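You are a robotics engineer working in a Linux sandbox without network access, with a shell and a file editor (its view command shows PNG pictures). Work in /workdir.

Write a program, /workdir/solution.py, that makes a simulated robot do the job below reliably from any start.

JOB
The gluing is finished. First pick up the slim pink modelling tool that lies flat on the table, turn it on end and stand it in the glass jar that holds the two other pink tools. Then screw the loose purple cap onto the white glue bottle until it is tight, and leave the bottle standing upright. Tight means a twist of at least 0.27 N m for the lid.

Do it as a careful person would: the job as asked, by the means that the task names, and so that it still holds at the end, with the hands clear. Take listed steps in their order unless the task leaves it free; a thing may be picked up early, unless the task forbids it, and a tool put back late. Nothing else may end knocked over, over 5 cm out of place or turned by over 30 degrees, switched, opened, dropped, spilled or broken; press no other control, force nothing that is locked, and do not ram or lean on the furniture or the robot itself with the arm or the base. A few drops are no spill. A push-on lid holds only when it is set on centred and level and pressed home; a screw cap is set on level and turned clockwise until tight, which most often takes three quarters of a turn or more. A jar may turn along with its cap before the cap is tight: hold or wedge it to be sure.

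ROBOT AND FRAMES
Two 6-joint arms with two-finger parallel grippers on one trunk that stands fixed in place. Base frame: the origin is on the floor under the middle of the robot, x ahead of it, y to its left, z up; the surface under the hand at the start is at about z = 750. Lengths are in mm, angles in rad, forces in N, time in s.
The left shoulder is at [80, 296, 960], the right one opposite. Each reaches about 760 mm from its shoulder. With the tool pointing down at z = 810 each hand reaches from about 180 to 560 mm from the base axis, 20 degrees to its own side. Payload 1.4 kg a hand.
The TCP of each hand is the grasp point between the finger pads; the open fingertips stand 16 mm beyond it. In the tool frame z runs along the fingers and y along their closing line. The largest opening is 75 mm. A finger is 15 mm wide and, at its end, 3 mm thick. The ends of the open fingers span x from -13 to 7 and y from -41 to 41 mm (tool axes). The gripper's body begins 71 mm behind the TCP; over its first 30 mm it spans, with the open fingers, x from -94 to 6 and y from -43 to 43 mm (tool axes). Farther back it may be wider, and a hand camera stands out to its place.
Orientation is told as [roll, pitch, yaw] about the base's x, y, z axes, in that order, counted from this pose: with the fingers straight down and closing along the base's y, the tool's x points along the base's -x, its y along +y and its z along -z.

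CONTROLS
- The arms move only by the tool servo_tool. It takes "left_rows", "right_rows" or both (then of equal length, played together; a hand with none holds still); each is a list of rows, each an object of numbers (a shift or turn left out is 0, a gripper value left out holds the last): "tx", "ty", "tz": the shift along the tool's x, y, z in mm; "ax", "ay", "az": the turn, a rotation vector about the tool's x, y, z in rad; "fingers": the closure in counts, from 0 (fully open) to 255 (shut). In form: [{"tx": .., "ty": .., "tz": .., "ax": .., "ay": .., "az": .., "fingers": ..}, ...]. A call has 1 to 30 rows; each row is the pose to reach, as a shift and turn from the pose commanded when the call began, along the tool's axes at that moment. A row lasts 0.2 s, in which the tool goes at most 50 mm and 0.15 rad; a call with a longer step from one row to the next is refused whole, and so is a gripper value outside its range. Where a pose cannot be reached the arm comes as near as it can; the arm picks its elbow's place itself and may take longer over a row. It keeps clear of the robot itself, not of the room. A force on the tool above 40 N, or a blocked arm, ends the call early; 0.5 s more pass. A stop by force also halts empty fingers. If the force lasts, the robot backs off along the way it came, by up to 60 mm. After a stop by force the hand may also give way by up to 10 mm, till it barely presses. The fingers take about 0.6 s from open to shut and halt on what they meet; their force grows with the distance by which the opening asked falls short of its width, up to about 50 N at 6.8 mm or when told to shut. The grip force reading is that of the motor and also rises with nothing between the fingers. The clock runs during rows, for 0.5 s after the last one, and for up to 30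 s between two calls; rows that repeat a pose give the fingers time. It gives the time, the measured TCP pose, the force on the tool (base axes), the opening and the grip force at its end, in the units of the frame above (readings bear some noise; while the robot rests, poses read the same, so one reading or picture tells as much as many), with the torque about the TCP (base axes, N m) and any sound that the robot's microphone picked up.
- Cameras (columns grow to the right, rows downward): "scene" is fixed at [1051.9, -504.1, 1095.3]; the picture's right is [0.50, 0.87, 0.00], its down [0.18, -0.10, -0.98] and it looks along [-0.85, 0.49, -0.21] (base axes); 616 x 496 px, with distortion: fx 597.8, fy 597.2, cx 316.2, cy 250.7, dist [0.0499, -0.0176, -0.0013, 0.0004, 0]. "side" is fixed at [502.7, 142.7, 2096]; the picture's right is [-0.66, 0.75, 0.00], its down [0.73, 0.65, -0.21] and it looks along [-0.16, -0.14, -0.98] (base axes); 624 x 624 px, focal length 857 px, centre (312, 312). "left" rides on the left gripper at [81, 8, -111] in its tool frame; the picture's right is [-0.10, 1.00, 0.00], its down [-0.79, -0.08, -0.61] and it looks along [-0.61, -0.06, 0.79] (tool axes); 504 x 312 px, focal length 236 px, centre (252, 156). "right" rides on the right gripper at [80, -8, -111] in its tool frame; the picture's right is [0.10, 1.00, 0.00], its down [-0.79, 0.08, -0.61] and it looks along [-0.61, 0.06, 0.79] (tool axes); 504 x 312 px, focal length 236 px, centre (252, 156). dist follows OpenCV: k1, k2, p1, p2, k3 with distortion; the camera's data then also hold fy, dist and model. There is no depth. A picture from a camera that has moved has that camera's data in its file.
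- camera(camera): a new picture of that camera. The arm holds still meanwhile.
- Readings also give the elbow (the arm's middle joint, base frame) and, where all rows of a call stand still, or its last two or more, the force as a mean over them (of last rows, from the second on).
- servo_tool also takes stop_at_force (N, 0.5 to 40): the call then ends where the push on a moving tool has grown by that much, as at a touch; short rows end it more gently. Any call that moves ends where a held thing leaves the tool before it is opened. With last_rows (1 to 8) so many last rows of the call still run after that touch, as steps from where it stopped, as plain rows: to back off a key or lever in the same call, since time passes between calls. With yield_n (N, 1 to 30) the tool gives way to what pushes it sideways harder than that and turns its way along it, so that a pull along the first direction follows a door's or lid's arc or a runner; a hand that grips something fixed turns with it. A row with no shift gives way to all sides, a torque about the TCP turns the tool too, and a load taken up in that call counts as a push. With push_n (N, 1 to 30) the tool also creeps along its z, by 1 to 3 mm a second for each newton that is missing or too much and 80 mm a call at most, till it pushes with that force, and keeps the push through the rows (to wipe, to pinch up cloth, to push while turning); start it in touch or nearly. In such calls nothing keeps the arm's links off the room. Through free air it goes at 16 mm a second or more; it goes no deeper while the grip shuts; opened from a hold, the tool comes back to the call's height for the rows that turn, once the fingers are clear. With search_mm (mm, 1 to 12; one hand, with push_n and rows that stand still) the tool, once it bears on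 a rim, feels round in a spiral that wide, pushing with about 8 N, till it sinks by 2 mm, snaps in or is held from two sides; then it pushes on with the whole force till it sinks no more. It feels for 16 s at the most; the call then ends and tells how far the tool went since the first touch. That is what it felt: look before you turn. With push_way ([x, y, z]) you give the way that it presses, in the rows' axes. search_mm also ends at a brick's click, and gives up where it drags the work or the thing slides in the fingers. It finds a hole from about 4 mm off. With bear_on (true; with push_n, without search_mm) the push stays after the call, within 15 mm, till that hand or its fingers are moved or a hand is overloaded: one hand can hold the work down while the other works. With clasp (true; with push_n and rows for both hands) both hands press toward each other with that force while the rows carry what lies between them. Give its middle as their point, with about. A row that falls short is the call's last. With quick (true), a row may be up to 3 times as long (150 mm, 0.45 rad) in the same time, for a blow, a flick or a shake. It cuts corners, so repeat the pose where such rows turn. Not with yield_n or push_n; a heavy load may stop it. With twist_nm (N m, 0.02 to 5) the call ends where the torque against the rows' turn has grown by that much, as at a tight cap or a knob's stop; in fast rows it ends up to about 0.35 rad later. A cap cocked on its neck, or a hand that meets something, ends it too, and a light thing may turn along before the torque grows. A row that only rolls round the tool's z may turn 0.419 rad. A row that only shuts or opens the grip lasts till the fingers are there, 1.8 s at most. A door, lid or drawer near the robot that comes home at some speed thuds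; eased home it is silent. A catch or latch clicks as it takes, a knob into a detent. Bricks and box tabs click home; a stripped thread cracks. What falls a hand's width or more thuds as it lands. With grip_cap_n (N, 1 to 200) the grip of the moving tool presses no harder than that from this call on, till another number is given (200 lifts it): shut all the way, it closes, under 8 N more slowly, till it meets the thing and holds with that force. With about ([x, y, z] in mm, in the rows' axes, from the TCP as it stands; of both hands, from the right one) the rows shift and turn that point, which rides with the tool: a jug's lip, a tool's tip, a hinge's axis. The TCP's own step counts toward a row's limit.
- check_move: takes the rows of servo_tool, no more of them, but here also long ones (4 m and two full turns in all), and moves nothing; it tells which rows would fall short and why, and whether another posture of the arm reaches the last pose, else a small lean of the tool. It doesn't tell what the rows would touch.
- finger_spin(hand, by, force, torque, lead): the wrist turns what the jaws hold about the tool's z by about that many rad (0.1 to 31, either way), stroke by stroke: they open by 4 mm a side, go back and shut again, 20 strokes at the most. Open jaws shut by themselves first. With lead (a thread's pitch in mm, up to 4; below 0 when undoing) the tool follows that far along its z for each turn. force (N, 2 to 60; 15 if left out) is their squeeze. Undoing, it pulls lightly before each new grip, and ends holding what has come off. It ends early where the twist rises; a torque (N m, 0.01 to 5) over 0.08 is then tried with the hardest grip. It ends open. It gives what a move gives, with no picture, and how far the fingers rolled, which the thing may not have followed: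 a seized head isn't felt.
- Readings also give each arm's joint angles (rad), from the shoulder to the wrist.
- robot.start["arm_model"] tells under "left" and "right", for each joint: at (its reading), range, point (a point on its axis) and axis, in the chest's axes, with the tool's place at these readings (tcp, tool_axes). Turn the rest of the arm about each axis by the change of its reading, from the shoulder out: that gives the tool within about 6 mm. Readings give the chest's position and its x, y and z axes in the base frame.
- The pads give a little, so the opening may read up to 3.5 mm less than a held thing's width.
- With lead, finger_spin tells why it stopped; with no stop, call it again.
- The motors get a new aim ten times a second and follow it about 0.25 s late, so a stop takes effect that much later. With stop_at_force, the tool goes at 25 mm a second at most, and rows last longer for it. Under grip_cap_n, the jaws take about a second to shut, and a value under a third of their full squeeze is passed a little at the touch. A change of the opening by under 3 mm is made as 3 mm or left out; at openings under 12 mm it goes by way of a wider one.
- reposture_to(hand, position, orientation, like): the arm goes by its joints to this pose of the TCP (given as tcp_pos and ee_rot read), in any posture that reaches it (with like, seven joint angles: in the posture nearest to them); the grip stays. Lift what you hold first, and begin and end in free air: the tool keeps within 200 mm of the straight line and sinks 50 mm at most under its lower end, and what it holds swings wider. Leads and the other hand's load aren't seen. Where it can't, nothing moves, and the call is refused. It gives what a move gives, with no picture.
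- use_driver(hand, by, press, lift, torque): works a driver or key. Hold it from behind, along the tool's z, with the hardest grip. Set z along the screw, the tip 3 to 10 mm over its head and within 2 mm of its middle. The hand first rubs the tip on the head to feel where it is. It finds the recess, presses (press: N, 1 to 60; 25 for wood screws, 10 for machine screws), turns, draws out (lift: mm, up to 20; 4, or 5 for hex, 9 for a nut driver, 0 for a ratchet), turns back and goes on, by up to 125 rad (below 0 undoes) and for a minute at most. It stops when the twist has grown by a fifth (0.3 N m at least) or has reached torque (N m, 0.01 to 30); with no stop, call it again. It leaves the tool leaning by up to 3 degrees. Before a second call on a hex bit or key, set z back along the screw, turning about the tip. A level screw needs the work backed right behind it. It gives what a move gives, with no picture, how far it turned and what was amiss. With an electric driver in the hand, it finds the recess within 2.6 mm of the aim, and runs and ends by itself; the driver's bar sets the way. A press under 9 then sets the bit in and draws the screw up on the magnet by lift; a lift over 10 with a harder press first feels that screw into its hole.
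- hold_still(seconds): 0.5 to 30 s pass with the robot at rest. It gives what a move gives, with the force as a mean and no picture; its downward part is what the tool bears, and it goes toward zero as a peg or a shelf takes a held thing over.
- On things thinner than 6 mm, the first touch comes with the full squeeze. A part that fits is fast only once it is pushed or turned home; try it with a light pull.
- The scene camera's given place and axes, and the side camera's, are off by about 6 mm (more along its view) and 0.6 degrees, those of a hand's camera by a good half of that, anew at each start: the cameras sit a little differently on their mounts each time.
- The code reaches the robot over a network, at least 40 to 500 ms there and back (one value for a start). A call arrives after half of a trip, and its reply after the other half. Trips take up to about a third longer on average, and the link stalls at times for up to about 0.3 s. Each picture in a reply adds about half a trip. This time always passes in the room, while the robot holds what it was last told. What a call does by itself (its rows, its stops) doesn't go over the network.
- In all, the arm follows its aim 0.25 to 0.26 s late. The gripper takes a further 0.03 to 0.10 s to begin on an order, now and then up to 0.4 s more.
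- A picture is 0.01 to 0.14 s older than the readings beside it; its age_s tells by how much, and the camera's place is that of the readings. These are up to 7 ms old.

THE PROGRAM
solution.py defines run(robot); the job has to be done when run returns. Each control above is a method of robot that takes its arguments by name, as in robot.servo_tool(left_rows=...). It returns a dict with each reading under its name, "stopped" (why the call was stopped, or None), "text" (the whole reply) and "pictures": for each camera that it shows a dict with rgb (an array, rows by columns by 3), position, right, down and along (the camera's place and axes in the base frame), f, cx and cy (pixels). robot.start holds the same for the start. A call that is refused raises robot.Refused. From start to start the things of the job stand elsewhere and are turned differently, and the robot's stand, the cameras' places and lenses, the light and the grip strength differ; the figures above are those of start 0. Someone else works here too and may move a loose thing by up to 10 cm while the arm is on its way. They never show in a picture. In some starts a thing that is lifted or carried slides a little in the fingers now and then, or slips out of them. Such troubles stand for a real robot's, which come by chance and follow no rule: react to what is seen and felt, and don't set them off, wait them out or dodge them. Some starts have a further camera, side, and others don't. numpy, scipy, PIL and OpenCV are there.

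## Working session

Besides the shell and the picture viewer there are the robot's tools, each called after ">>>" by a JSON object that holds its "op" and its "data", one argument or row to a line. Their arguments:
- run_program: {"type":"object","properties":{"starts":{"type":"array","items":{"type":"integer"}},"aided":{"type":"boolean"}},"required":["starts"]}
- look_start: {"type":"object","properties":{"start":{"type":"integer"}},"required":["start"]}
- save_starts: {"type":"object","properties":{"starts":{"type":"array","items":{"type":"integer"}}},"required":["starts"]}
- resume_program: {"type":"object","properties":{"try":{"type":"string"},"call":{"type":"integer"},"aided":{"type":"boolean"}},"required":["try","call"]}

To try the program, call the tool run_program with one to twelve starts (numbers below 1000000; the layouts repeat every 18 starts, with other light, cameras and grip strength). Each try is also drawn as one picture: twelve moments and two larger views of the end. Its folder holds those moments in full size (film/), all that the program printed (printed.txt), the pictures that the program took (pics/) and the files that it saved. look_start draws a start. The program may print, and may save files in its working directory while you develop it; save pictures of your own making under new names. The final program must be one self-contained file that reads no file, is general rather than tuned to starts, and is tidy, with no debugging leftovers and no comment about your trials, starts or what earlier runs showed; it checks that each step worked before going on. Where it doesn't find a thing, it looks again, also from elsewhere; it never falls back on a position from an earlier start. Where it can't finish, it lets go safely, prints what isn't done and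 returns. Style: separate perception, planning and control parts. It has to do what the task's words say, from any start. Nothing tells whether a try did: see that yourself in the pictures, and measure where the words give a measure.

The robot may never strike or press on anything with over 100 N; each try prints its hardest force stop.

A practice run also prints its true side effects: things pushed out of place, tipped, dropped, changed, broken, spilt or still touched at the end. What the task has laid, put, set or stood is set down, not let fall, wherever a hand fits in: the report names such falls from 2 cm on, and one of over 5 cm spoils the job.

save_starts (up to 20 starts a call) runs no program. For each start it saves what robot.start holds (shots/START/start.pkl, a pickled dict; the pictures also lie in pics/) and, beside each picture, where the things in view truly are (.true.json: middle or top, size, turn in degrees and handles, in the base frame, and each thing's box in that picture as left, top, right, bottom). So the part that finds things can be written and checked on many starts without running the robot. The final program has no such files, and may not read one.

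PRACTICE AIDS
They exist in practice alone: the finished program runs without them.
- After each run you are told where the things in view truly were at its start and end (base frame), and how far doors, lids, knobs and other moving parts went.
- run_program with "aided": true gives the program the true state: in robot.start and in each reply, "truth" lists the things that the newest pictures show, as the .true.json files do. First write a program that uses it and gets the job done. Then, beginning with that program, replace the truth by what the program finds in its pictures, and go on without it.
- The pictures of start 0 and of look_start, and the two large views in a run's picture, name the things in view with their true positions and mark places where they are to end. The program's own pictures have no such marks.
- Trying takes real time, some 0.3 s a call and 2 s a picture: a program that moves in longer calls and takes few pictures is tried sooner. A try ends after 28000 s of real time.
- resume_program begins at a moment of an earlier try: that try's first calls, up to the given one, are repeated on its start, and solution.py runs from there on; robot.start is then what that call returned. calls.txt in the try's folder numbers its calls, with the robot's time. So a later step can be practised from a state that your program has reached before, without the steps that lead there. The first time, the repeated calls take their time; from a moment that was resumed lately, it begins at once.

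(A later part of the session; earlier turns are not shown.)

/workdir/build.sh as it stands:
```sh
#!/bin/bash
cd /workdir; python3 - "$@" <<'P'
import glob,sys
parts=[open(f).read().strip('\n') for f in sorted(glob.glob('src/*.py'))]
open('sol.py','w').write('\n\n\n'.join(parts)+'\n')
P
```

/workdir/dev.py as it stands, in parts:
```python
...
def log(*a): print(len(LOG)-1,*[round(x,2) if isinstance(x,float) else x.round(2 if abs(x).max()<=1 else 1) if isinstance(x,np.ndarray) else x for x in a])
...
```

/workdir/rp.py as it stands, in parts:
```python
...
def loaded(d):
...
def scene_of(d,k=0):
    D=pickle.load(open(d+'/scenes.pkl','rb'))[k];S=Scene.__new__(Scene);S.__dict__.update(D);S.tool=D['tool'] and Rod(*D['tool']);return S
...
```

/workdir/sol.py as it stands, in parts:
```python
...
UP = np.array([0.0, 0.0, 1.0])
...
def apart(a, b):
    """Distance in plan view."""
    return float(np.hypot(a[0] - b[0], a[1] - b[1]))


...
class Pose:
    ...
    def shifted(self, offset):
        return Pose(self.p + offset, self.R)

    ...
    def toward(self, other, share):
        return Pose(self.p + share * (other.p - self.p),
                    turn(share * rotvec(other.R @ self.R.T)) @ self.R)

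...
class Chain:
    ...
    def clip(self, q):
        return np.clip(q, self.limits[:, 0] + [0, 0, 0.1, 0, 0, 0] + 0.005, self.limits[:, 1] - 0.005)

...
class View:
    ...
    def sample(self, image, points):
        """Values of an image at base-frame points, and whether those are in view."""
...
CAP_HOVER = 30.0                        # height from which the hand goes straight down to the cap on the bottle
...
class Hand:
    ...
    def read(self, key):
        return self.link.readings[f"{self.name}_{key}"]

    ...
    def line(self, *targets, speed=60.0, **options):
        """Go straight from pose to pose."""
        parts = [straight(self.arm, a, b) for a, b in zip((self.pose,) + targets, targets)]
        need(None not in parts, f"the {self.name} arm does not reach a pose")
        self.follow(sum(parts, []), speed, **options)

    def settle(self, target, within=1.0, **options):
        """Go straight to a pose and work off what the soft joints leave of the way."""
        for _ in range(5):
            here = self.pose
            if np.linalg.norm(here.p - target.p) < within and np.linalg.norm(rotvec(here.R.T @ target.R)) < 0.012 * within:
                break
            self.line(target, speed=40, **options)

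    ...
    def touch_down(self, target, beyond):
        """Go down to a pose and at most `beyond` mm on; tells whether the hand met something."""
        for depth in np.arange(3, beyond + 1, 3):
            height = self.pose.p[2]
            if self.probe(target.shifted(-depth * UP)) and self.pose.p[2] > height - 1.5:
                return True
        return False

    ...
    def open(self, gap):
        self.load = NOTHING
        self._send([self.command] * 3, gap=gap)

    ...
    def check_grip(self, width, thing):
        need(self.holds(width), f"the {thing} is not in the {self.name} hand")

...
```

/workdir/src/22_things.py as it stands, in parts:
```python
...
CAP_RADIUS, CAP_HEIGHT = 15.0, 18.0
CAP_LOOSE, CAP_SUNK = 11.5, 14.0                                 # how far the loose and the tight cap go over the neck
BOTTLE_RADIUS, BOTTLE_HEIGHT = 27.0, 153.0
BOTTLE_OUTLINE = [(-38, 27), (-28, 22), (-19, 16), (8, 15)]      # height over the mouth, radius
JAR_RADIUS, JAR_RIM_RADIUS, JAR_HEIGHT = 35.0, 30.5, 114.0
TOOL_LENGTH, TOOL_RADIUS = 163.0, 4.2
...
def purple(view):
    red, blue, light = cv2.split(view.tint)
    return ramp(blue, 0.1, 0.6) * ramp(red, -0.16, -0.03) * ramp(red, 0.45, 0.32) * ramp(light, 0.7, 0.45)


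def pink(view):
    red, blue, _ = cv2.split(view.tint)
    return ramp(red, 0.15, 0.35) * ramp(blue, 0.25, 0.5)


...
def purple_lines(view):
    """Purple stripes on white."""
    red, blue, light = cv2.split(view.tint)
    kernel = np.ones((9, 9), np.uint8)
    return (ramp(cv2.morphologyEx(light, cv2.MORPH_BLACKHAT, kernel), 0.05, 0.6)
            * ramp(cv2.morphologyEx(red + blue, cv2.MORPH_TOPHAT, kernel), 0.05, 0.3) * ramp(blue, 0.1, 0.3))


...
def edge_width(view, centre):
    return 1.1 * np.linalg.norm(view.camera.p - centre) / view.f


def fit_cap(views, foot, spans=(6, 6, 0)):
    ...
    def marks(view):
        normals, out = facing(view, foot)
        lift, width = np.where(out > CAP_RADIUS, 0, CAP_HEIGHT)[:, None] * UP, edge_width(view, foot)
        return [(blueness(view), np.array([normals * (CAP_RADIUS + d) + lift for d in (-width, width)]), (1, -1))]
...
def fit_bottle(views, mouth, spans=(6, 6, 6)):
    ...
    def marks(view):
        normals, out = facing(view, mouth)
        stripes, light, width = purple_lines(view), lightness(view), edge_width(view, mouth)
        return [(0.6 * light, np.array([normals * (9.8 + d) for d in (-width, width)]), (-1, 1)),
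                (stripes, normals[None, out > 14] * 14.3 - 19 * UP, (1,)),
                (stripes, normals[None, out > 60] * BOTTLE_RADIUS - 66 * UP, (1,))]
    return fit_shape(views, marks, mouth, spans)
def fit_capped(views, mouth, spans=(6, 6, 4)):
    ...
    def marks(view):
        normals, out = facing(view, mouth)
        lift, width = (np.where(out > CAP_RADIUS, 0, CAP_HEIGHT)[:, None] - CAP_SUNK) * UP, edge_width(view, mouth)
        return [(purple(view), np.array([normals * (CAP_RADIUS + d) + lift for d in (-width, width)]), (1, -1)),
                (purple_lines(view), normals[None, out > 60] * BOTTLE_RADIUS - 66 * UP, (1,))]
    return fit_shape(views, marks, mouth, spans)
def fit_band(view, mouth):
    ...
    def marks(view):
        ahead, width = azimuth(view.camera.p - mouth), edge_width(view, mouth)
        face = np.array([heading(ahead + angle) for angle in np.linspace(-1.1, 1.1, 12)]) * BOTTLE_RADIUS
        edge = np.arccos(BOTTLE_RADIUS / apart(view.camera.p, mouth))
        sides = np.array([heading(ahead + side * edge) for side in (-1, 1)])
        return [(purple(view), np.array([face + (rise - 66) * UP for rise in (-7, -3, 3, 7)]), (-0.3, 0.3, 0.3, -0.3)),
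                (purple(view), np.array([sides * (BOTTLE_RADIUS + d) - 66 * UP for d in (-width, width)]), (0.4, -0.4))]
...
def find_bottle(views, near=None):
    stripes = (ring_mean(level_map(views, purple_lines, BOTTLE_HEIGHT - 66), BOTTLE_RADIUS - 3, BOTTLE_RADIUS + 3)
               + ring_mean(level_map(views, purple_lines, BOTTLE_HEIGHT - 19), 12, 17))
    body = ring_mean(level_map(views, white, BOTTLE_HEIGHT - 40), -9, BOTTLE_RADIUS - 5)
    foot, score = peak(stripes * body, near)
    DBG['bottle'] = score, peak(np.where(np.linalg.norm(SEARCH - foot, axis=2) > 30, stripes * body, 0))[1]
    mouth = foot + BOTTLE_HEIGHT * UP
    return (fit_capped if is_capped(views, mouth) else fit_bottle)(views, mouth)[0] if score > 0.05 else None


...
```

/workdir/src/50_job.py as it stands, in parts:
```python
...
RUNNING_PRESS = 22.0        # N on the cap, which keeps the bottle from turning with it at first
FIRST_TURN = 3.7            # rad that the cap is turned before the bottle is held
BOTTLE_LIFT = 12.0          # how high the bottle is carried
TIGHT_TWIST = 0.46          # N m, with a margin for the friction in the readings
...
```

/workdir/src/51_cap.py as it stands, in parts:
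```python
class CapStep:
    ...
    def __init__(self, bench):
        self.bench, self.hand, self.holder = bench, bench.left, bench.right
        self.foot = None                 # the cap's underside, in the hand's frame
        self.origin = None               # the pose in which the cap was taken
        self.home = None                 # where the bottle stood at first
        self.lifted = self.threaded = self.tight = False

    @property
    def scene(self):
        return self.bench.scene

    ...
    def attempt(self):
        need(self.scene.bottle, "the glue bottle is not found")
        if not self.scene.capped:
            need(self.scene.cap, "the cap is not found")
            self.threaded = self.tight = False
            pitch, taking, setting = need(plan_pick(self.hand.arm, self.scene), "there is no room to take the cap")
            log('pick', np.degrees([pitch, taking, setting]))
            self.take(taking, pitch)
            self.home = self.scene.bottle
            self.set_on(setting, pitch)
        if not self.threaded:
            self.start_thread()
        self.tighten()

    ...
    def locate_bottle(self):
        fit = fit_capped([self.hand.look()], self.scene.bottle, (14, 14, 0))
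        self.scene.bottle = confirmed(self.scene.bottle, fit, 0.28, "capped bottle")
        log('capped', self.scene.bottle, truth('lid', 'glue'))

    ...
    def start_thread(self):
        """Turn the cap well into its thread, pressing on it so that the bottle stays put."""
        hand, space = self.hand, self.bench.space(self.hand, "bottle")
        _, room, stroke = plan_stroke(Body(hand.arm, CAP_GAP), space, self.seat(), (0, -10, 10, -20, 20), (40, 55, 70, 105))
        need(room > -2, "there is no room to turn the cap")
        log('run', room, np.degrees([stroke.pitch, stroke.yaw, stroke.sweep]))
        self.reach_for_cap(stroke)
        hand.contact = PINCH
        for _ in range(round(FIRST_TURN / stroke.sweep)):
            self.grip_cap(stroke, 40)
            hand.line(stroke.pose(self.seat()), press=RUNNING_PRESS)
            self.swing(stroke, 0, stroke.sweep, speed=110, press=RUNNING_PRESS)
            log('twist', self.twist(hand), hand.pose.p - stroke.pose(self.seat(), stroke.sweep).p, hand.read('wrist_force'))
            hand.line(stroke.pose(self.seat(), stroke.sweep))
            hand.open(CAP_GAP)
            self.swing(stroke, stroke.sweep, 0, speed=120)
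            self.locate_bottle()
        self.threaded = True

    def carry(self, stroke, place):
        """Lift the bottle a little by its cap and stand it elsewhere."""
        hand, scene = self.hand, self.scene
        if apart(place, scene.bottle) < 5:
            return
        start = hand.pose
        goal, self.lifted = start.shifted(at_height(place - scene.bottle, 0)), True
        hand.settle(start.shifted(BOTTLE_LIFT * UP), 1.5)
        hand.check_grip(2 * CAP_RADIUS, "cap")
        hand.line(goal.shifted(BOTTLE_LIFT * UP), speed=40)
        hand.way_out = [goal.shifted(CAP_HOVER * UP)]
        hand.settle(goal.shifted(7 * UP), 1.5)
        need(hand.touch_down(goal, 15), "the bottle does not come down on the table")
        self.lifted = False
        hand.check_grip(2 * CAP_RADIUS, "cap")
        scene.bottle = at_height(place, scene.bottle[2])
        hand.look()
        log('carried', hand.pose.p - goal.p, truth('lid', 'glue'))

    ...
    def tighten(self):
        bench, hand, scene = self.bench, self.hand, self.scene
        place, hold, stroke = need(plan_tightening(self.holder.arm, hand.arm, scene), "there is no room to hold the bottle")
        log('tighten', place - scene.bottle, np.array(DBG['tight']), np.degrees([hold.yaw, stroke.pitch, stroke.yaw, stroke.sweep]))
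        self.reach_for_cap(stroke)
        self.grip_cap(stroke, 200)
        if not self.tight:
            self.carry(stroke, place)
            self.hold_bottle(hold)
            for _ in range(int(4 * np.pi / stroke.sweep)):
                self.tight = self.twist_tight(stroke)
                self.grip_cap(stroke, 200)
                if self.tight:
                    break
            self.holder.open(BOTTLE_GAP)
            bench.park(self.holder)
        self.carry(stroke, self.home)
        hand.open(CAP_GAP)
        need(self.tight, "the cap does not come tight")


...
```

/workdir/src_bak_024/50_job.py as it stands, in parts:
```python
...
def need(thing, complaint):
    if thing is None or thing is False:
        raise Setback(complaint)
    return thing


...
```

```bash
cd /workdir && python3 - <<'P'
def sub(f,a,b):
    s=open(f).read(); assert s.count(a)==1,(f,a,s.count(a)); open(f,'w').write(s.replace(a,b))
f='src/22_things.py'
sub(f,'''        lift, width = (np.where(out > CAP_RADIUS, 0, CAP_HEIGHT)[:, None] - CAP_SUNK) * UP, edge_width(view, mouth)
        return [(purple(view), np.array([normals * (CAP_RADIUS + d) + lift for d in (-width, width)]), (1, -1)),
                (purple_lines(view), normals[None, out > 60] * BOTTLE_RADIUS - 66 * UP, (1,))]''',
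'''        lift = np.where(out > CAP_RADIUS, -COLLAR_DEPTH, CAP_HEIGHT - CAP_SUNK)[:, None] * UP
        width = 1.6 * edge_width(view, mouth)
        return [(purple(view), np.array([normals * (CAP_RADIUS + d) + lift for d in (-width, width)]), (1, -1)),
                (purple_lines(view), normals[None, out > 60] * BOTTLE_RADIUS - BAND_DEPTH * UP, (0.5,))]''')
s=open(f).read()
s=s.replace('- 66 * UP','- BAND_DEPTH * UP').replace('(rise - 66)','(rise - BAND_DEPTH)').replace('BOTTLE_HEIGHT - 66','BOTTLE_HEIGHT - BAND_DEPTH').replace('14.3 - 19 * UP','14.3 - COLLAR_DEPTH * UP').replace('BOTTLE_HEIGHT - 19','BOTTLE_HEIGHT - COLLAR_DEPTH')
s=s.replace('JAR_RADIUS, JAR_RIM_RADIUS','COLLAR_DEPTH, BAND_DEPTH = 19.0, 66.0                            # how far under the mouth its purple rings lie\nJAR_RADIUS, JAR_RIM_RADIUS',1)
open(f,'w').write(s)
sub(f,"[:, None] * UP, edge_width(view, foot)","[:, None] * UP, 1.3 * edge_width(view, foot)")
f='src/51_cap.py'
sub(f,'fit, 0.28, "capped bottle"','fit, 0.22, "capped bottle"')
sub(f,'''        hand.settle(start.shifted(BOTTLE_LIFT * UP), 1.5)
        hand.check_grip(2 * CAP_RADIUS, "cap")
        hand.line(goal.shifted(BOTTLE_LIFT * UP), speed=40)
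        hand.way_out = [goal.shifted(CAP_HOVER * UP)]
        hand.settle(goal.shifted(7 * UP), 1.5)
        need(hand.touch_down(goal, 15), "the bottle does not come down on the table")
''','''        for share in np.linspace(0, 1, 2 + int(apart(place, scene.bottle) / 22)):
            hand.way_out = [start.toward(goal, share).shifted(CAP_HOVER * UP)]
            hand.settle(start.toward(goal, share).shifted(BOTTLE_LIFT * UP), 2.5)
            hand.check_grip(2 * CAP_RADIUS, "cap")
        hand.settle(goal.shifted(7 * UP), 2)
        need(hand.touch_down(goal.shifted(3 * UP), 21), "the bottle does not come down on the table")
''')
sub(f,'def carry(self, stroke, place):','def carry(self, place):')
sub(f,'self.carry(stroke, place)','self.carry(place)')
sub(f,'self.carry(stroke, self.home)','self.carry(self.home)')
sub(f,'''        self.lifted = self.threaded = self.tight = False
''','''        self.turned = 0.0                # how far the cap has been run into its thread
        self.lifted = self.tight = False
''')
sub(f,'self.threaded = self.tight = False','self.turned, self.tight = 0.0, False')
sub(f,'        if not self.threaded:\n','        if self.turned < FIRST_TURN:\n')
sub(f,'''        for _ in range(round(FIRST_TURN / stroke.sweep)):
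''','''        while self.turned < FIRST_TURN:
''')
sub(f,'''            log('twist',''','''            self.turned += stroke.sweep
            log('twist',''')
sub(f,'        self.threaded = True\n','')
f='src/50_job.py'
sub(f,'FIRST_TURN = 3.7            # rad that the cap is turned before','FIRST_TURN = 3.2            # rad that the cap is turned at least before')
sub(f,'BOTTLE_LIFT = 12.0 ','BOTTLE_LIFT = 16.0 ')
P
sh build.sh; cat > t24.py <<'P'
from rp import *
import re,glob
rows=[]
for d in sorted(glob.glob('runs/026_start*')):
    T=open(d+'/full.txt').read().split('\n');N=[int(l.split()[0]) for l in T if 'SURVEY' in l];k=[i for i,l in enumerate(l for l in T if 'SURVEY' in l) if 'SURVEY None' in l][0]
    H,V,Lg,tr=loaded(d);col=[];W=[]
    for j in (0,k):
        vs=[v for v in V if v.n<=N[j]][-32:];rim=scene_of(d,j).jar
        across, down = np.arange(-45, 46, 3.0), np.arange(8 - JAR_HEIGHT, 60, 3.0)
        points = np.stack(np.meshgrid(across, across, down), -1)
        samples = [view.sample(pink(view), rim + points) for view in vs]
        share = sum(values * seen for values, seen in samples) / (1 + sum(seen for _, seen in samples));W.append(share)
    a,b=W;new=(b-ndimage.maximum_filter(a,3)).clip(0)
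    print(d[9:],'%.2f %.2f'%(a.max(),b.max()),(a>.4).sum(),(b>.4).sum(),(new>.2).sum(),((a-ndimage.maximum_filter(b,3))>.2).sum())
    rows.append(np.vstack([cv2.resize((np.hstack([s.max(1).T[::-1],s.max(0).T[::-1]])*300).clip(0,255).astype(np.uint8),None,fx=3,fy=3,interpolation=0) for s in (a,b,new)]))
cv2.imwrite('v/a.png',np.hstack(rows))
P
OMP_NUM_THREADS=1 python3 t24.py
```

```text
start11 0.88 0.75 1135 798 33 96
start12 0.84 0.72 1180 897 32 45
start13 0.82 0.72 841 617 70 111
start14 0.79 0.79 682 876 88 193
start16 0.92 0.82 1205 1041 86 58
start17 0.78 0.77 1005 794 45 0
start8 0.86 0.79 1191 643 16 131
start9 0.85 0.76 1092 709 53 57
```

View /workdir/v/a.png

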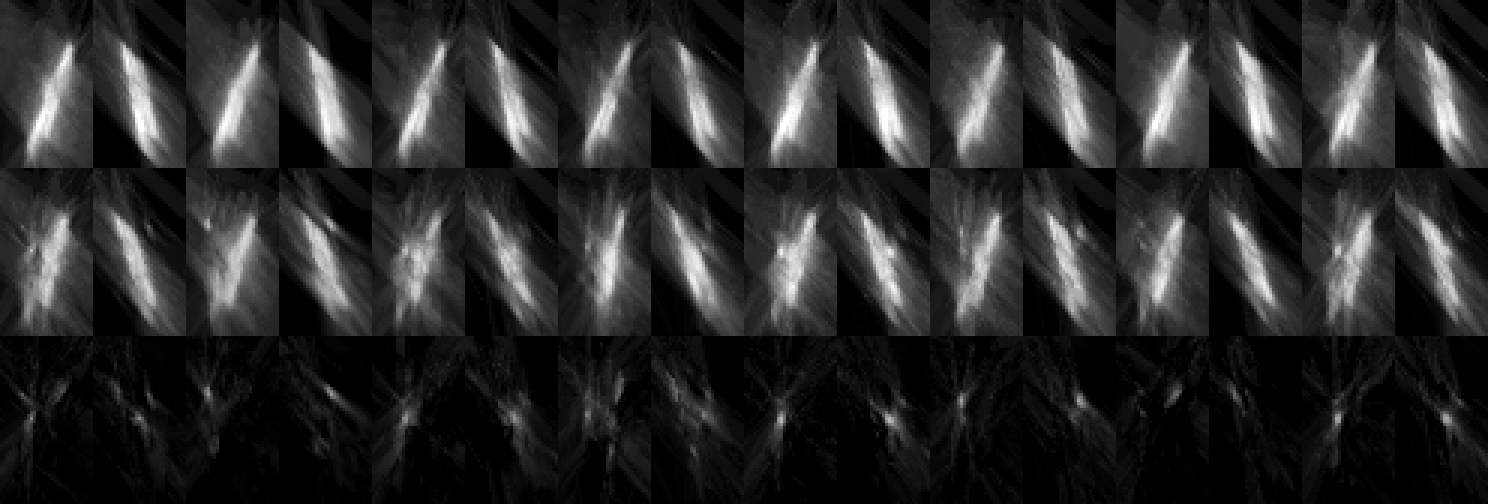

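```bash
cd /workdir && wc -l src/*.py && cat e9.py dev.py build.sh
```

```text
   16 src/00_head.py
  205 src/10_geometry.py
   61 src/20_views.py
  167 src/21_calib.py
  286 src/22_things.py
  134 src/23_heights.py
   53 src/25_scene.py
  128 src/30_space.py
   54 src/35_plans.py
  128 src/36_toolplans.py
  128 src/37_capplans.py
  187 src/40_control.py
  169 src/50_job.py
  263 src/51_cap.py
 1979 total
SLACK=1
_run=run;_survey=Bench.survey;SC=[]
def survey(self):
    _survey(self);S=self.scene;SC.append(__import__("copy").deepcopy(dict(S.__dict__,tool=S.tool and (S.tool.centre,S.tool.axis))));pickle.dump({h.name:h.arm.params for h in(self.left,self.right)},open('cal.pkl','wb'));pickle.dump(SC,open('scenes.pkl','wb'))
    log('SURVEY',S.tool and S.tool.centre,S.jar,S.cap,S.bottle,S.capped,len(S.jar_tools),np.r_[DBG['bottle'],DBG['jar'],DBG['tool']])
Bench.survey=survey
def run(robot):
  import io,contextlib,traceback
  buf=io.StringIO();t0=time.process_time()
  try:
    with contextlib.redirect_stdout(buf): _run(Rec(robot))
  except Exception: buf.write(traceback.format_exc())
  finally:
    save();T=buf.getvalue()+str(QUAL)+'\n';open('full.txt','w').write(T)
    print('cpu %.0f'%(time.process_time()-t0),[l[:90] for l in T.split('\n') if any(k in l for k in('Setback','Stopped','Not done','Error','LOWFIT'))])
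import pickle,sys,time
sys.path.insert(0,'/workdir')
LOG=[]
class Rec:
    def __init__(s,robot,start=None):
        s.r=robot;s.start=start or robot.start;s.Refused=robot.Refused
        if not LOG: LOG.append(('start',None,s.start))
    def __getattr__(s,k):
        def f(**kw):
            r=getattr(s.r,k)(**kw);LOG.append((k,kw,r));return r
        return f
def save(): pickle.dump(LOG,open('log.pkl','wb'))
np.set_printoptions(precision=2,suppress=True,linewidth=170)
def log(*a): print(len(LOG)-1,*[round(x,2) if isinstance(x,float) else x.round(2 if abs(x).max()<=1 else 1) if isinstance(x,np.ndarray) else x for x in a])
def resume(robot,d,n,cal):
    """a bench as after the first n calls of run d"""
    import rp
    H0,V0,Lg=rp.replay('/workdir/runs/'+d,n+1);LOG.extend(Lg[:n+1])
    B=Bench(Rec(robot,Lg[0][2]));B.link.readings.update(H0['left'].link.readings);H={'left':B.left,'right':B.right};C=pickle.load(open('/workdir/runs/'+cal+'/cal.pkl','rb'))
    for k,h in H.items(): h.command=Pose(H0[k].command.p,H0[k].command.R);h.arm.params=C[k]
    V=[View(v.pic,H[v.arm.name].arm,v.q,v.gap) for v in V0];note_table_colour(V[:32])
    S=pickle.load(open('/workdir/runs/'+cal+'/scene.pkl','rb'));B.scene=Scene.__new__(Scene);B.scene.__dict__.update(S.__dict__);B.scene.tool=Rod(S.tool.centre,S.tool.axis)
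    return B,V
def truth(*names):
    for k,kw,r in LOG[::-1]:
        if k=='camera':
            return ' '.join(f"{t['name'][:5]}{[int(x) for x in t.get('centre',t.get('top'))]}y{t.get('yaw',0):.0f}t{t.get('tilt')}" for t in r.get('truth',[]) if any(n in t['name'] for n in names))
def which():
    import os
    return int(os.getcwd().split('start')[-1])
def truth(*names):
    for k,kw,r in LOG[::-1]:
        if k=='camera':
            return ' '.join(f"{t['name'][:3]}{[round(x) for x in t.get('centre',t.get('top'))]}y{t.get('yaw',0):.0f}t{t.get('tilt')}".replace(' ','') for t in r.get('truth',[]) if any(n in t['name'] for n in names) and (t['name']=='lid' and t['size'][2]==18 or 'lid' not in t['name']))
def sure(fit, least, thing):
    found, quality = fit
    if quality<least+.04: log('  LOWFIT', thing, float(quality))
    QUAL.setdefault(thing,[]).append(round(quality,2))
    return need(found if quality > least*SLACK else None, f"the {thing} is not seen where it should be")
QUAL={};SLACK=1
#!/bin/bash
cd /workdir; python3 - "$@" <<'P'
import glob,sys
parts=[open(f).read().strip('\n') for f in sorted(glob.glob('src/*.py'))]
open('sol.py','w').write('\n\n\n'.join(parts)+'\n')
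P
```

```bash
cd /workdir && cat src/50_job.py
```

```text
# ---------------------------------------------------------------------------
# Control: the job
# ---------------------------------------------------------------------------

ATTEMPTS = 6
RUNNING_PRESS = 22.0        # N on the cap, which keeps the bottle from turning with it at first
FIRST_TURN = 3.2            # rad that the cap is turned at least before the bottle is held
BOTTLE_LIFT = 16.0          # how high the bottle is carried
TIGHT_TWIST = 0.46          # N m, with a margin for the friction in the readings


def sure(fit, least, thing):
    """The result of a fit, if its quality is good enough."""
    found, quality = fit
    log('  fit', thing, float(quality))
    return need(found if quality > least else None, f"the {thing} is not seen where it should be")


def confirmed(expected, fit, least, thing):
    """The same for a thing that must still be about where it was."""
    found = sure(fit, least, thing)
    need(apart(found, expected) < 16, f"the {thing} has moved")
    return found


class Bench:
    """Both hands, and what they know of the table."""

    def __init__(self, robot):
        self.link = Link(robot)
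        self.left, self.right = Hand(self.link, "left"), Hand(self.link, "right")
        self.scene = None

    def space(self, hand, without=""):
        other = self.left if hand is self.right else self.right
        return Space(self.scene.heights(without), other.spheres)

    def rise(self):
        for hand in (self.right, self.left):
            base = hand.arm.chain.base
            drawn_in = Pose(at_height(base + 240 * heading(azimuth(hand.pose.p - base)), 1020), hand.pose.R)
            hand.follow([hand.arm.solve(drawn_in), posture(hand.arm, *PARKED)])

    def park(self, hand):
        hand.travel(posture(hand.arm, *PARKED), self.space(hand))

    def park_both(self):
        self.park(self.right)
        self.park(self.left)

    def survey(self):
        """Look at the whole table with both hands, from and back to where they park."""
        views = []
        for hand in (self.right, self.left):
            for *stance, gap in SURVEY:
                hand.follow([posture(hand.arm, *stance)], gap=gap, rest=2)
                views.append(hand.look())
            hand.follow([posture(hand.arm, *PARKED)])
        if self.scene is None:
            need(calibrate(views) > 400, "the hands' pictures do not agree")
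        self.scene = Scene(views)

    def look_at(self, hand, targets, count):
        """Views of some points from several sides."""
        space, views = self.space(hand), []
        for q in viewpoints(hand.body, space, targets, count):
            hand.travel(q, space, rest=2)
            views.append(hand.look())
        return views


class ToolStep:
    """The right hand stands the modelling tool in the jar; the left hand watches."""

    goal = "the modelling tool does not stand in the jar"

    def __init__(self, bench):
        self.bench, self.hand = bench, bench.right
        self.held = self.origin = None
        self.released = False

    def done(self):
        return self.released and self.bench.scene.tool is None

    def attempt(self):
        scene = self.bench.scene
        need(scene.tool, "the tool is not found")
        need(scene.jar, "the jar is not found")
        self.released = False
        for enough in (6, 0, -3):
            grip, relay = plan_tool(self.hand.arm, scene, enough)
            log('plan', np.array(DBG['plan']), grip and np.r_[grip.way, grip.along, np.degrees([grip.pitch, grip.roll])], relay and relay[1].centre - scene.tool.centre)
            drift = self.take(need(grip, "there is no room to take the tool"))
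            if relay is None:
                return self.insert()
            grip, place = relay
            self.lay(grip, Rod(place.centre + drift, place.axis))
        raise Setback("there is no room to take the tool by an end")

    def let_go(self):
        if len(self.hand.load) and self.hand.holds(2 * TOOL_RADIUS):
            self.lay(*self.origin)
        elif self.hand.gap < TOOL_GAP:
            self.hand.open(TOOL_GAP)

    def take(self, grip):
        """Pick the tool up; gives how far from its place on the map this hand saw it."""
        hand, scene = self.hand, self.bench.scene
        mapped = scene.tool
        hand.travel(grip.pose(mapped, HOVER), self.bench.space(hand), gap=TOOL_GAP)
        for rise in (HOVER, 18):
            hand.settle(grip.pose(scene.tool, rise), 2.5)
            scene.tool = sure(fit_tool([hand.look()], scene.tool, [np.cross(UP, scene.tool.axis)], 10, 15), 0.78, "tool")
            hand.way_out = [grip.pose(scene.tool, HOVER)]
        hand.settle(grip.pose(scene.tool, 10), 1.5)
        hand.touch_down(grip.pose(scene.tool), 12)
        log('down', hand.pose.p - grip.pose(scene.tool).p, hand.read('wrist_force'))
        hand.close(30)
        log('closed', hand.gap, hand.pose.p - grip.pose(scene.tool).p)
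        hand.check_grip(2 * TOOL_RADIUS, "tool")
        self.held, self.origin = grip.held(scene.tool), (grip, scene.tool)
        hand.load = tool_spheres(self.held)
        hand.withdraw()
        hand.check_grip(2 * TOOL_RADIUS, "tool")
        return scene.tool.centre - mapped.centre

    def lay(self, grip, place):
        hand = self.hand
        hand.travel(grip.pose(place, HOVER), self.bench.space(hand))
        hand.check_grip(2 * TOOL_RADIUS, "tool")
        hand.way_out = [grip.pose(place, HOVER)]
        hand.settle(grip.pose(place, 15), 2)
        hand.touch_down(grip.pose(place), 12)
        hand.open(TOOL_GAP)
        hand.withdraw()
        self.bench.scene.tool = place

    def insert(self):
        bench, hand, scene = self.bench, self.hand, self.bench.scene
        space = bench.space(hand)
        room, poses = plan_insertion(hand.arm, space, scene, self.held, jar_slot(scene))
        log('insertion room', float(room))
        over, down, back = need(poses if room > -4 else None, "there is no room at the jar")
        hand.travel(over.shifted(JAR_HOVER * UP), space)
        hand.settle(over, 2)
        hand.check_grip(2 * TOOL_RADIUS, "tool")
        tip_error, body_error = self.aiming_errors()
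        over, down, back = over.shifted(-tip_error), down.shifted(-body_error), back.shifted(-body_error)
        hand.settle(over, 1.5)
        hand.way_out = [over, over.shifted(JAR_HOVER * UP)]
        hand.line(over.toward(down, 0.93), speed=35)
        hand.touch_down(down, 9)
        log('in', hand.pose.p - down.p, hand.read('wrist_force'))
        hand.check_grip(2 * TOOL_RADIUS, "tool")
        need(hand.pose.p[2] < down.p[2] + 12, "the tool does not go down in the jar")
        hand.open(TOOL_GAP + 8)
        hand.way_out, self.released = [back], True

    def aiming_errors(self):
        """How far the other hand sees the tool's tip and body from where they should hang over the jar."""
        bench, scene, pose = self.bench, self.bench.scene, self.hand.pose
        rod = self.held.out_of(pose)
        views = bench.look_at(bench.left, [scene.jar, rod.centre - 15 * UP], 3)
        self.hand.check_grip(2 * TOOL_RADIUS, "tool")
        jar = confirmed(scene.jar, fit_jar(views, scene.jar, (24, 24, 4)), 0.3, "jar")
        seen = sure(fit_tool(views, rod, [pose.R[:, 2], pose.R[:, 1]], 18), 0.6, "tool")
        tip, body = (seen.at(along) - rod.at(along) - (jar - scene.jar) for along in (-TOOL_LENGTH / 2, -25))
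        log('errors', tip, body, jar - scene.jar)
        return tip, at_height(body, min(body[2], 4))
```

```bash
cd /workdir && cat src/51_cap.py
```

```text
class CapStep:
    """The left hand screws the cap on; the right hand holds the bottle for the last of it."""

    goal = "the cap is not tight on the upright glue bottle"

    def __init__(self, bench):
        self.bench, self.hand, self.holder = bench, bench.left, bench.right
        self.foot = None                 # the cap's underside, in the hand's frame
        self.origin = None               # the pose in which the cap was taken
        self.home = None                 # where the bottle stood at first
        self.turned = 0.0                # how far the cap has been run into its thread
        self.lifted = self.tight = False

    @property
    def scene(self):
        return self.bench.scene

    def done(self):
        return self.tight and self.scene.capped and apart(self.scene.bottle, self.home) < 25

    def attempt(self):
        need(self.scene.bottle, "the glue bottle is not found")
        if not self.scene.capped:
            need(self.scene.cap, "the cap is not found")
            self.turned, self.tight = 0.0, False
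            pitch, taking, setting = need(plan_pick(self.hand.arm, self.scene), "there is no room to take the cap")
            log('pick', np.degrees([pitch, taking, setting]))
            self.take(taking, pitch)
            self.home = self.scene.bottle
            self.set_on(setting, pitch)
        if self.turned < FIRST_TURN:
            self.start_thread()
        self.tighten()

    def let_go(self):
        hand = self.hand
        if self.lifted and hand.holds(2 * CAP_RADIUS):
            hand.touch_down(hand.pose, BOTTLE_LIFT + 12)
        elif len(hand.load) and hand.holds(2 * CAP_RADIUS):
            hand.travel(self.origin.shifted(HOVER * UP), self.bench.space(hand, "cap"))
            hand.way_out = [hand.pose]
            hand.touch_down(self.origin, 12)
        self.lifted = False
        hand.open(CAP_GAP)
        self.holder.open(BOTTLE_GAP)

    def take(self, yaw, pitch):
        hand, scene = self.hand, self.scene
        hand.travel(cap_grip(scene.cap + HOVER * UP, yaw, pitch), self.bench.space(hand), gap=CAP_GAP + 4)
        for rise in (HOVER, 24):
            hand.settle(cap_grip(scene.cap + rise * UP, yaw, pitch), 2)
            scene.cap = confirmed(scene.cap, fit_cap([hand.look()], scene.cap, (24, 24, 0)), 0.25, "cap")
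            log('cap', scene.cap)
        grip = cap_grip(scene.cap, yaw, pitch)
        hand.way_out = [grip.shifted(2 * HOVER * UP)]
        hand.settle(grip.shifted(20 * UP), 1)
        hand.touch_down(grip.shifted(-2 * UP), 12)
        table = hand.pose.p[2] - grip.p[2] + 2.5
        hand.settle(grip.shifted(table * UP), 1)
        hand.close(20)
        hand.check_grip(2 * CAP_RADIUS, "cap")
        self.origin = hand.pose
        self.foot = self.origin.local(scene.cap + table * UP) * [1, 0, 1]
        log('taken', table, hand.gap, self.foot)
        hand.load, scene.cap = CAP_LOAD, None
        scene.bottle = at_height(scene.bottle, TABLE_Z + table + BOTTLE_HEIGHT)

    def set_on(self, yaw, pitch):
        """Bring the cap over the bottle's mouth, feel for the rim, and let the cap down over the neck."""
        hand, scene, R = self.hand, self.scene, hand_axes(yaw, pitch)

        def over(rise, back=0.0, aside=0.0):
            offset = rise * UP + back * heading(yaw) + aside * heading(yaw + np.pi / 2)
            return Pose.placing(self.foot, scene.bottle + offset, R)

        hand.travel(over(20, CAP_ASIDE), self.bench.space(hand))
        for _ in range(3):
            hand.withdraw()
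            hand.settle(over(18, CAP_ASIDE), 2)
            hand.check_grip(2 * CAP_RADIUS, "cap")
            view = hand.look()
            self.foot = view.hand.local(sure(fit_cap([view], view.hand.world(self.foot), (8, 8, 0)), 0.25, "cap"))
            mouth = confirmed(scene.bottle, fit_bottle([view], scene.bottle, (36, 36, 6)), 0.3, "bottle")
            scene.bottle = at_height(mouth, scene.bottle[2])
            log('over', self.foot, scene.bottle, truth('lid', 'glue'))
            hand.line(over(14, aside=RIM_ASIDE))
            hand.way_out = [over(22)]
            hand.settle(over(8, aside=RIM_ASIDE), 1)
            need(hand.touch_down(over(4, aside=RIM_ASIDE), 18), "the cap does not meet the bottle")
            hand.check_grip(2 * CAP_RADIUS, "cap")
            log('rim', hand.pose.world(self.foot) - scene.bottle)
            scene.bottle = at_height(scene.bottle, hand.pose.world(self.foot)[2])
            if any(self.dab(over(0).shifted(offset)) for offset in DABS):
                scene.bottle, scene.capped = hand.pose.world(self.foot) + CAP_LOOSE * UP, True
                hand.open(CAP_GAP)
                return
        raise Setback("the cap does not go over the neck")

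    def dab(self, on_rim):
        """Lower the cap at one spot; tells whether it slipped down over the neck."""
        hand = self.hand
        if not hand.probe(hand.pose.shifted(3 * UP), on_rim.shifted(3 * UP), on_rim.shifted(-6 * UP)):
            hand.touch_down(hand.pose, CAP_SUNK)
        log('dab', on_rim.world(self.foot) - self.scene.bottle, hand.pose.world(self.foot) - self.scene.bottle)
        hand.check_grip(2 * CAP_RADIUS, "cap")
        return hand.pose.p[2] < on_rim.p[2] - CAP_LOOSE / 2

    def seat(self):
        return self.scene.bottle - CAP_SUNK * UP

    def locate_bottle(self):
        fit = fit_capped([self.hand.look()], self.scene.bottle, (14, 14, 0))
        self.scene.bottle = confirmed(self.scene.bottle, fit, 0.22, "capped bottle")
        log('capped', self.scene.bottle, truth('lid', 'glue'))

    def reach_for_cap(self, stroke):
        """Bring the open fingers round the cap on the bottle."""
        hand = self.hand
        hand.travel(stroke.pose(self.seat() + CAP_HOVER * UP), self.bench.space(hand), gap=CAP_GAP)
        for rise in (CAP_HOVER, 20):
            hand.settle(stroke.pose(self.seat() + rise * UP), 1.5)
            self.locate_bottle()
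        hand.way_out = [stroke.pose(self.seat() + CAP_HOVER * UP)]

    def grip_cap(self, stroke, force):
        hand = self.hand
        hand.settle(stroke.pose(self.seat()), 0.8)
        hand.close(force)
        hand.check_grip(2 * CAP_RADIUS, "cap")

    def swing(self, stroke, start, end, **options):
        """Turn the hand round the cap from one angle of a stroke to another."""
        angles = np.linspace(start, end, 2 + int(abs(end - start) / 0.35))[1:]
        self.hand.line(*(stroke.pose(self.seat(), angle) for angle in angles), **options)

    def twist(self, hand):
        return hand.read("torque")[2]

    def start_thread(self):
        """Turn the cap well into its thread, pressing on it so that the bottle stays put."""
        hand, space = self.hand, self.bench.space(self.hand, "bottle")
        _, room, stroke = plan_stroke(Body(hand.arm, CAP_GAP), space, self.seat(), (0, -10, 10, -20, 20), (40, 55, 70, 105))
        need(room > -2, "there is no room to turn the cap")
        log('run', room, np.degrees([stroke.pitch, stroke.yaw, stroke.sweep]))
        self.reach_for_cap(stroke)
        hand.contact = PINCH
        while self.turned < FIRST_TURN:
            self.grip_cap(stroke, 40)
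            hand.line(stroke.pose(self.seat()), press=RUNNING_PRESS)
            self.swing(stroke, 0, stroke.sweep, speed=110, press=RUNNING_PRESS)
            self.turned += stroke.sweep
            log('twist', self.twist(hand), hand.pose.p - stroke.pose(self.seat(), stroke.sweep).p, hand.read('wrist_force'))
            hand.line(stroke.pose(self.seat(), stroke.sweep))
            hand.open(CAP_GAP)
            self.swing(stroke, stroke.sweep, 0, speed=120)
            self.locate_bottle()

    def carry(self, place):
        """Lift the bottle a little by its cap and stand it elsewhere."""
        hand, scene = self.hand, self.scene
        if apart(place, scene.bottle) < 5:
            return
        start = hand.pose
        goal, self.lifted = start.shifted(at_height(place - scene.bottle, 0)), True
        for share in np.linspace(0, 1, 2 + int(apart(place, scene.bottle) / 22)):
            hand.way_out = [start.toward(goal, share).shifted(CAP_HOVER * UP)]
            hand.settle(start.toward(goal, share).shifted(BOTTLE_LIFT * UP), 2.5)
            hand.check_grip(2 * CAP_RADIUS, "cap")
        hand.settle(goal.shifted(7 * UP), 2)
        need(hand.touch_down(goal.shifted(3 * UP), 21), "the bottle does not come down on the table")
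        self.lifted = False
        hand.check_grip(2 * CAP_RADIUS, "cap")
        scene.bottle = at_height(place, scene.bottle[2])
        hand.look()
        log('carried', hand.pose.p - goal.p, truth('lid', 'glue'))

    def hold_bottle(self, hold):
        holder = self.holder
        way = hold.way_in(self.scene.bottle)
        holder.travel(way[0], self.bench.space(holder), gap=BOTTLE_GAP)
        holder.way_out = way[:1]
        holder.line(*way[1:3])
        holder.way_out = way[1::-1]
        mouth = sure(fit_band(holder.look(), self.scene.bottle), 0.2, "bottle's band")
        log('band', mouth - self.scene.bottle)
        way = hold.way_in(mouth)
        holder.settle(way[2], 2)
        holder.way_out = way[3::-1]
        holder.line(*way[3:], speed=40)
        holder.settle(way[-1], 1.5)
        holder.close(200)
        log('held', holder.gap, holder.pose.p - way[-1].p)
        holder.check_grip(2 * BOTTLE_RADIUS, "bottle")

    def twist_tight(self, stroke):
        """One stroke; tells whether the cap resisted as a tight one does."""
        hand, twists = self.hand, []
        angles = np.linspace(0, stroke.sweep, 1 + int(stroke.sweep / 0.052))
        for start, end in zip(angles, angles[1:]):
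            self.swing(stroke, start, end, rest=2)
            twists.append((self.twist(hand), -self.twist(self.holder)))
            if np.mean(twists[-1]) > TIGHT_TWIST:
                break
        hand.look()
        log('tw', ' '.join('%.2f/%.2f' % t for t in twists), truth('lid', 'glue'))
        hand.open(CAP_GAP)
        self.swing(stroke, end, 0)
        return np.mean(twists[-1]) > TIGHT_TWIST

    def tighten(self):
        bench, hand, scene = self.bench, self.hand, self.scene
        place, hold, stroke = need(plan_tightening(self.holder.arm, hand.arm, scene), "there is no room to hold the bottle")
        log('tighten', place - scene.bottle, np.array(DBG['tight']), np.degrees([hold.yaw, stroke.pitch, stroke.yaw, stroke.sweep]))
        self.reach_for_cap(stroke)
        self.grip_cap(stroke, 200)
        if not self.tight:
            self.carry(place)
            self.hold_bottle(hold)
            for _ in range(int(4 * np.pi / stroke.sweep)):
                self.tight = self.twist_tight(stroke)
                self.grip_cap(stroke, 200)
                if self.tight:
                    break
            self.holder.open(BOTTLE_GAP)
            bench.park(self.holder)
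        self.carry(self.home)
        hand.open(CAP_GAP)
        need(self.tight, "the cap does not come tight")


def succeeds(*actions):
    try:
        for action in actions:
            action()
    except Setback as setback:
        print("Setback:", setback)
        return False
    return True


def carry_out(bench, step):
    """Try a step until a new look at the table shows it done."""
    for _ in range(ATTEMPTS):
        succeeds(step.attempt)
        need(any(succeeds(step.let_go, bench.park_both) for _ in range(3)), "the hands cannot be brought clear")
        bench.survey()
        if step.done():
            return True
    return False


def run(robot):
    bench = Bench(robot)
    steps = [ToolStep(bench), CapStep(bench)]
    try:
        bench.rise()
        bench.survey()
        while steps and carry_out(bench, steps[0]):
            steps.pop(0)
    except Setback as setback:
        print("Stopped:", setback)
    for step in steps:
        print("Not done:", step.goal)
```

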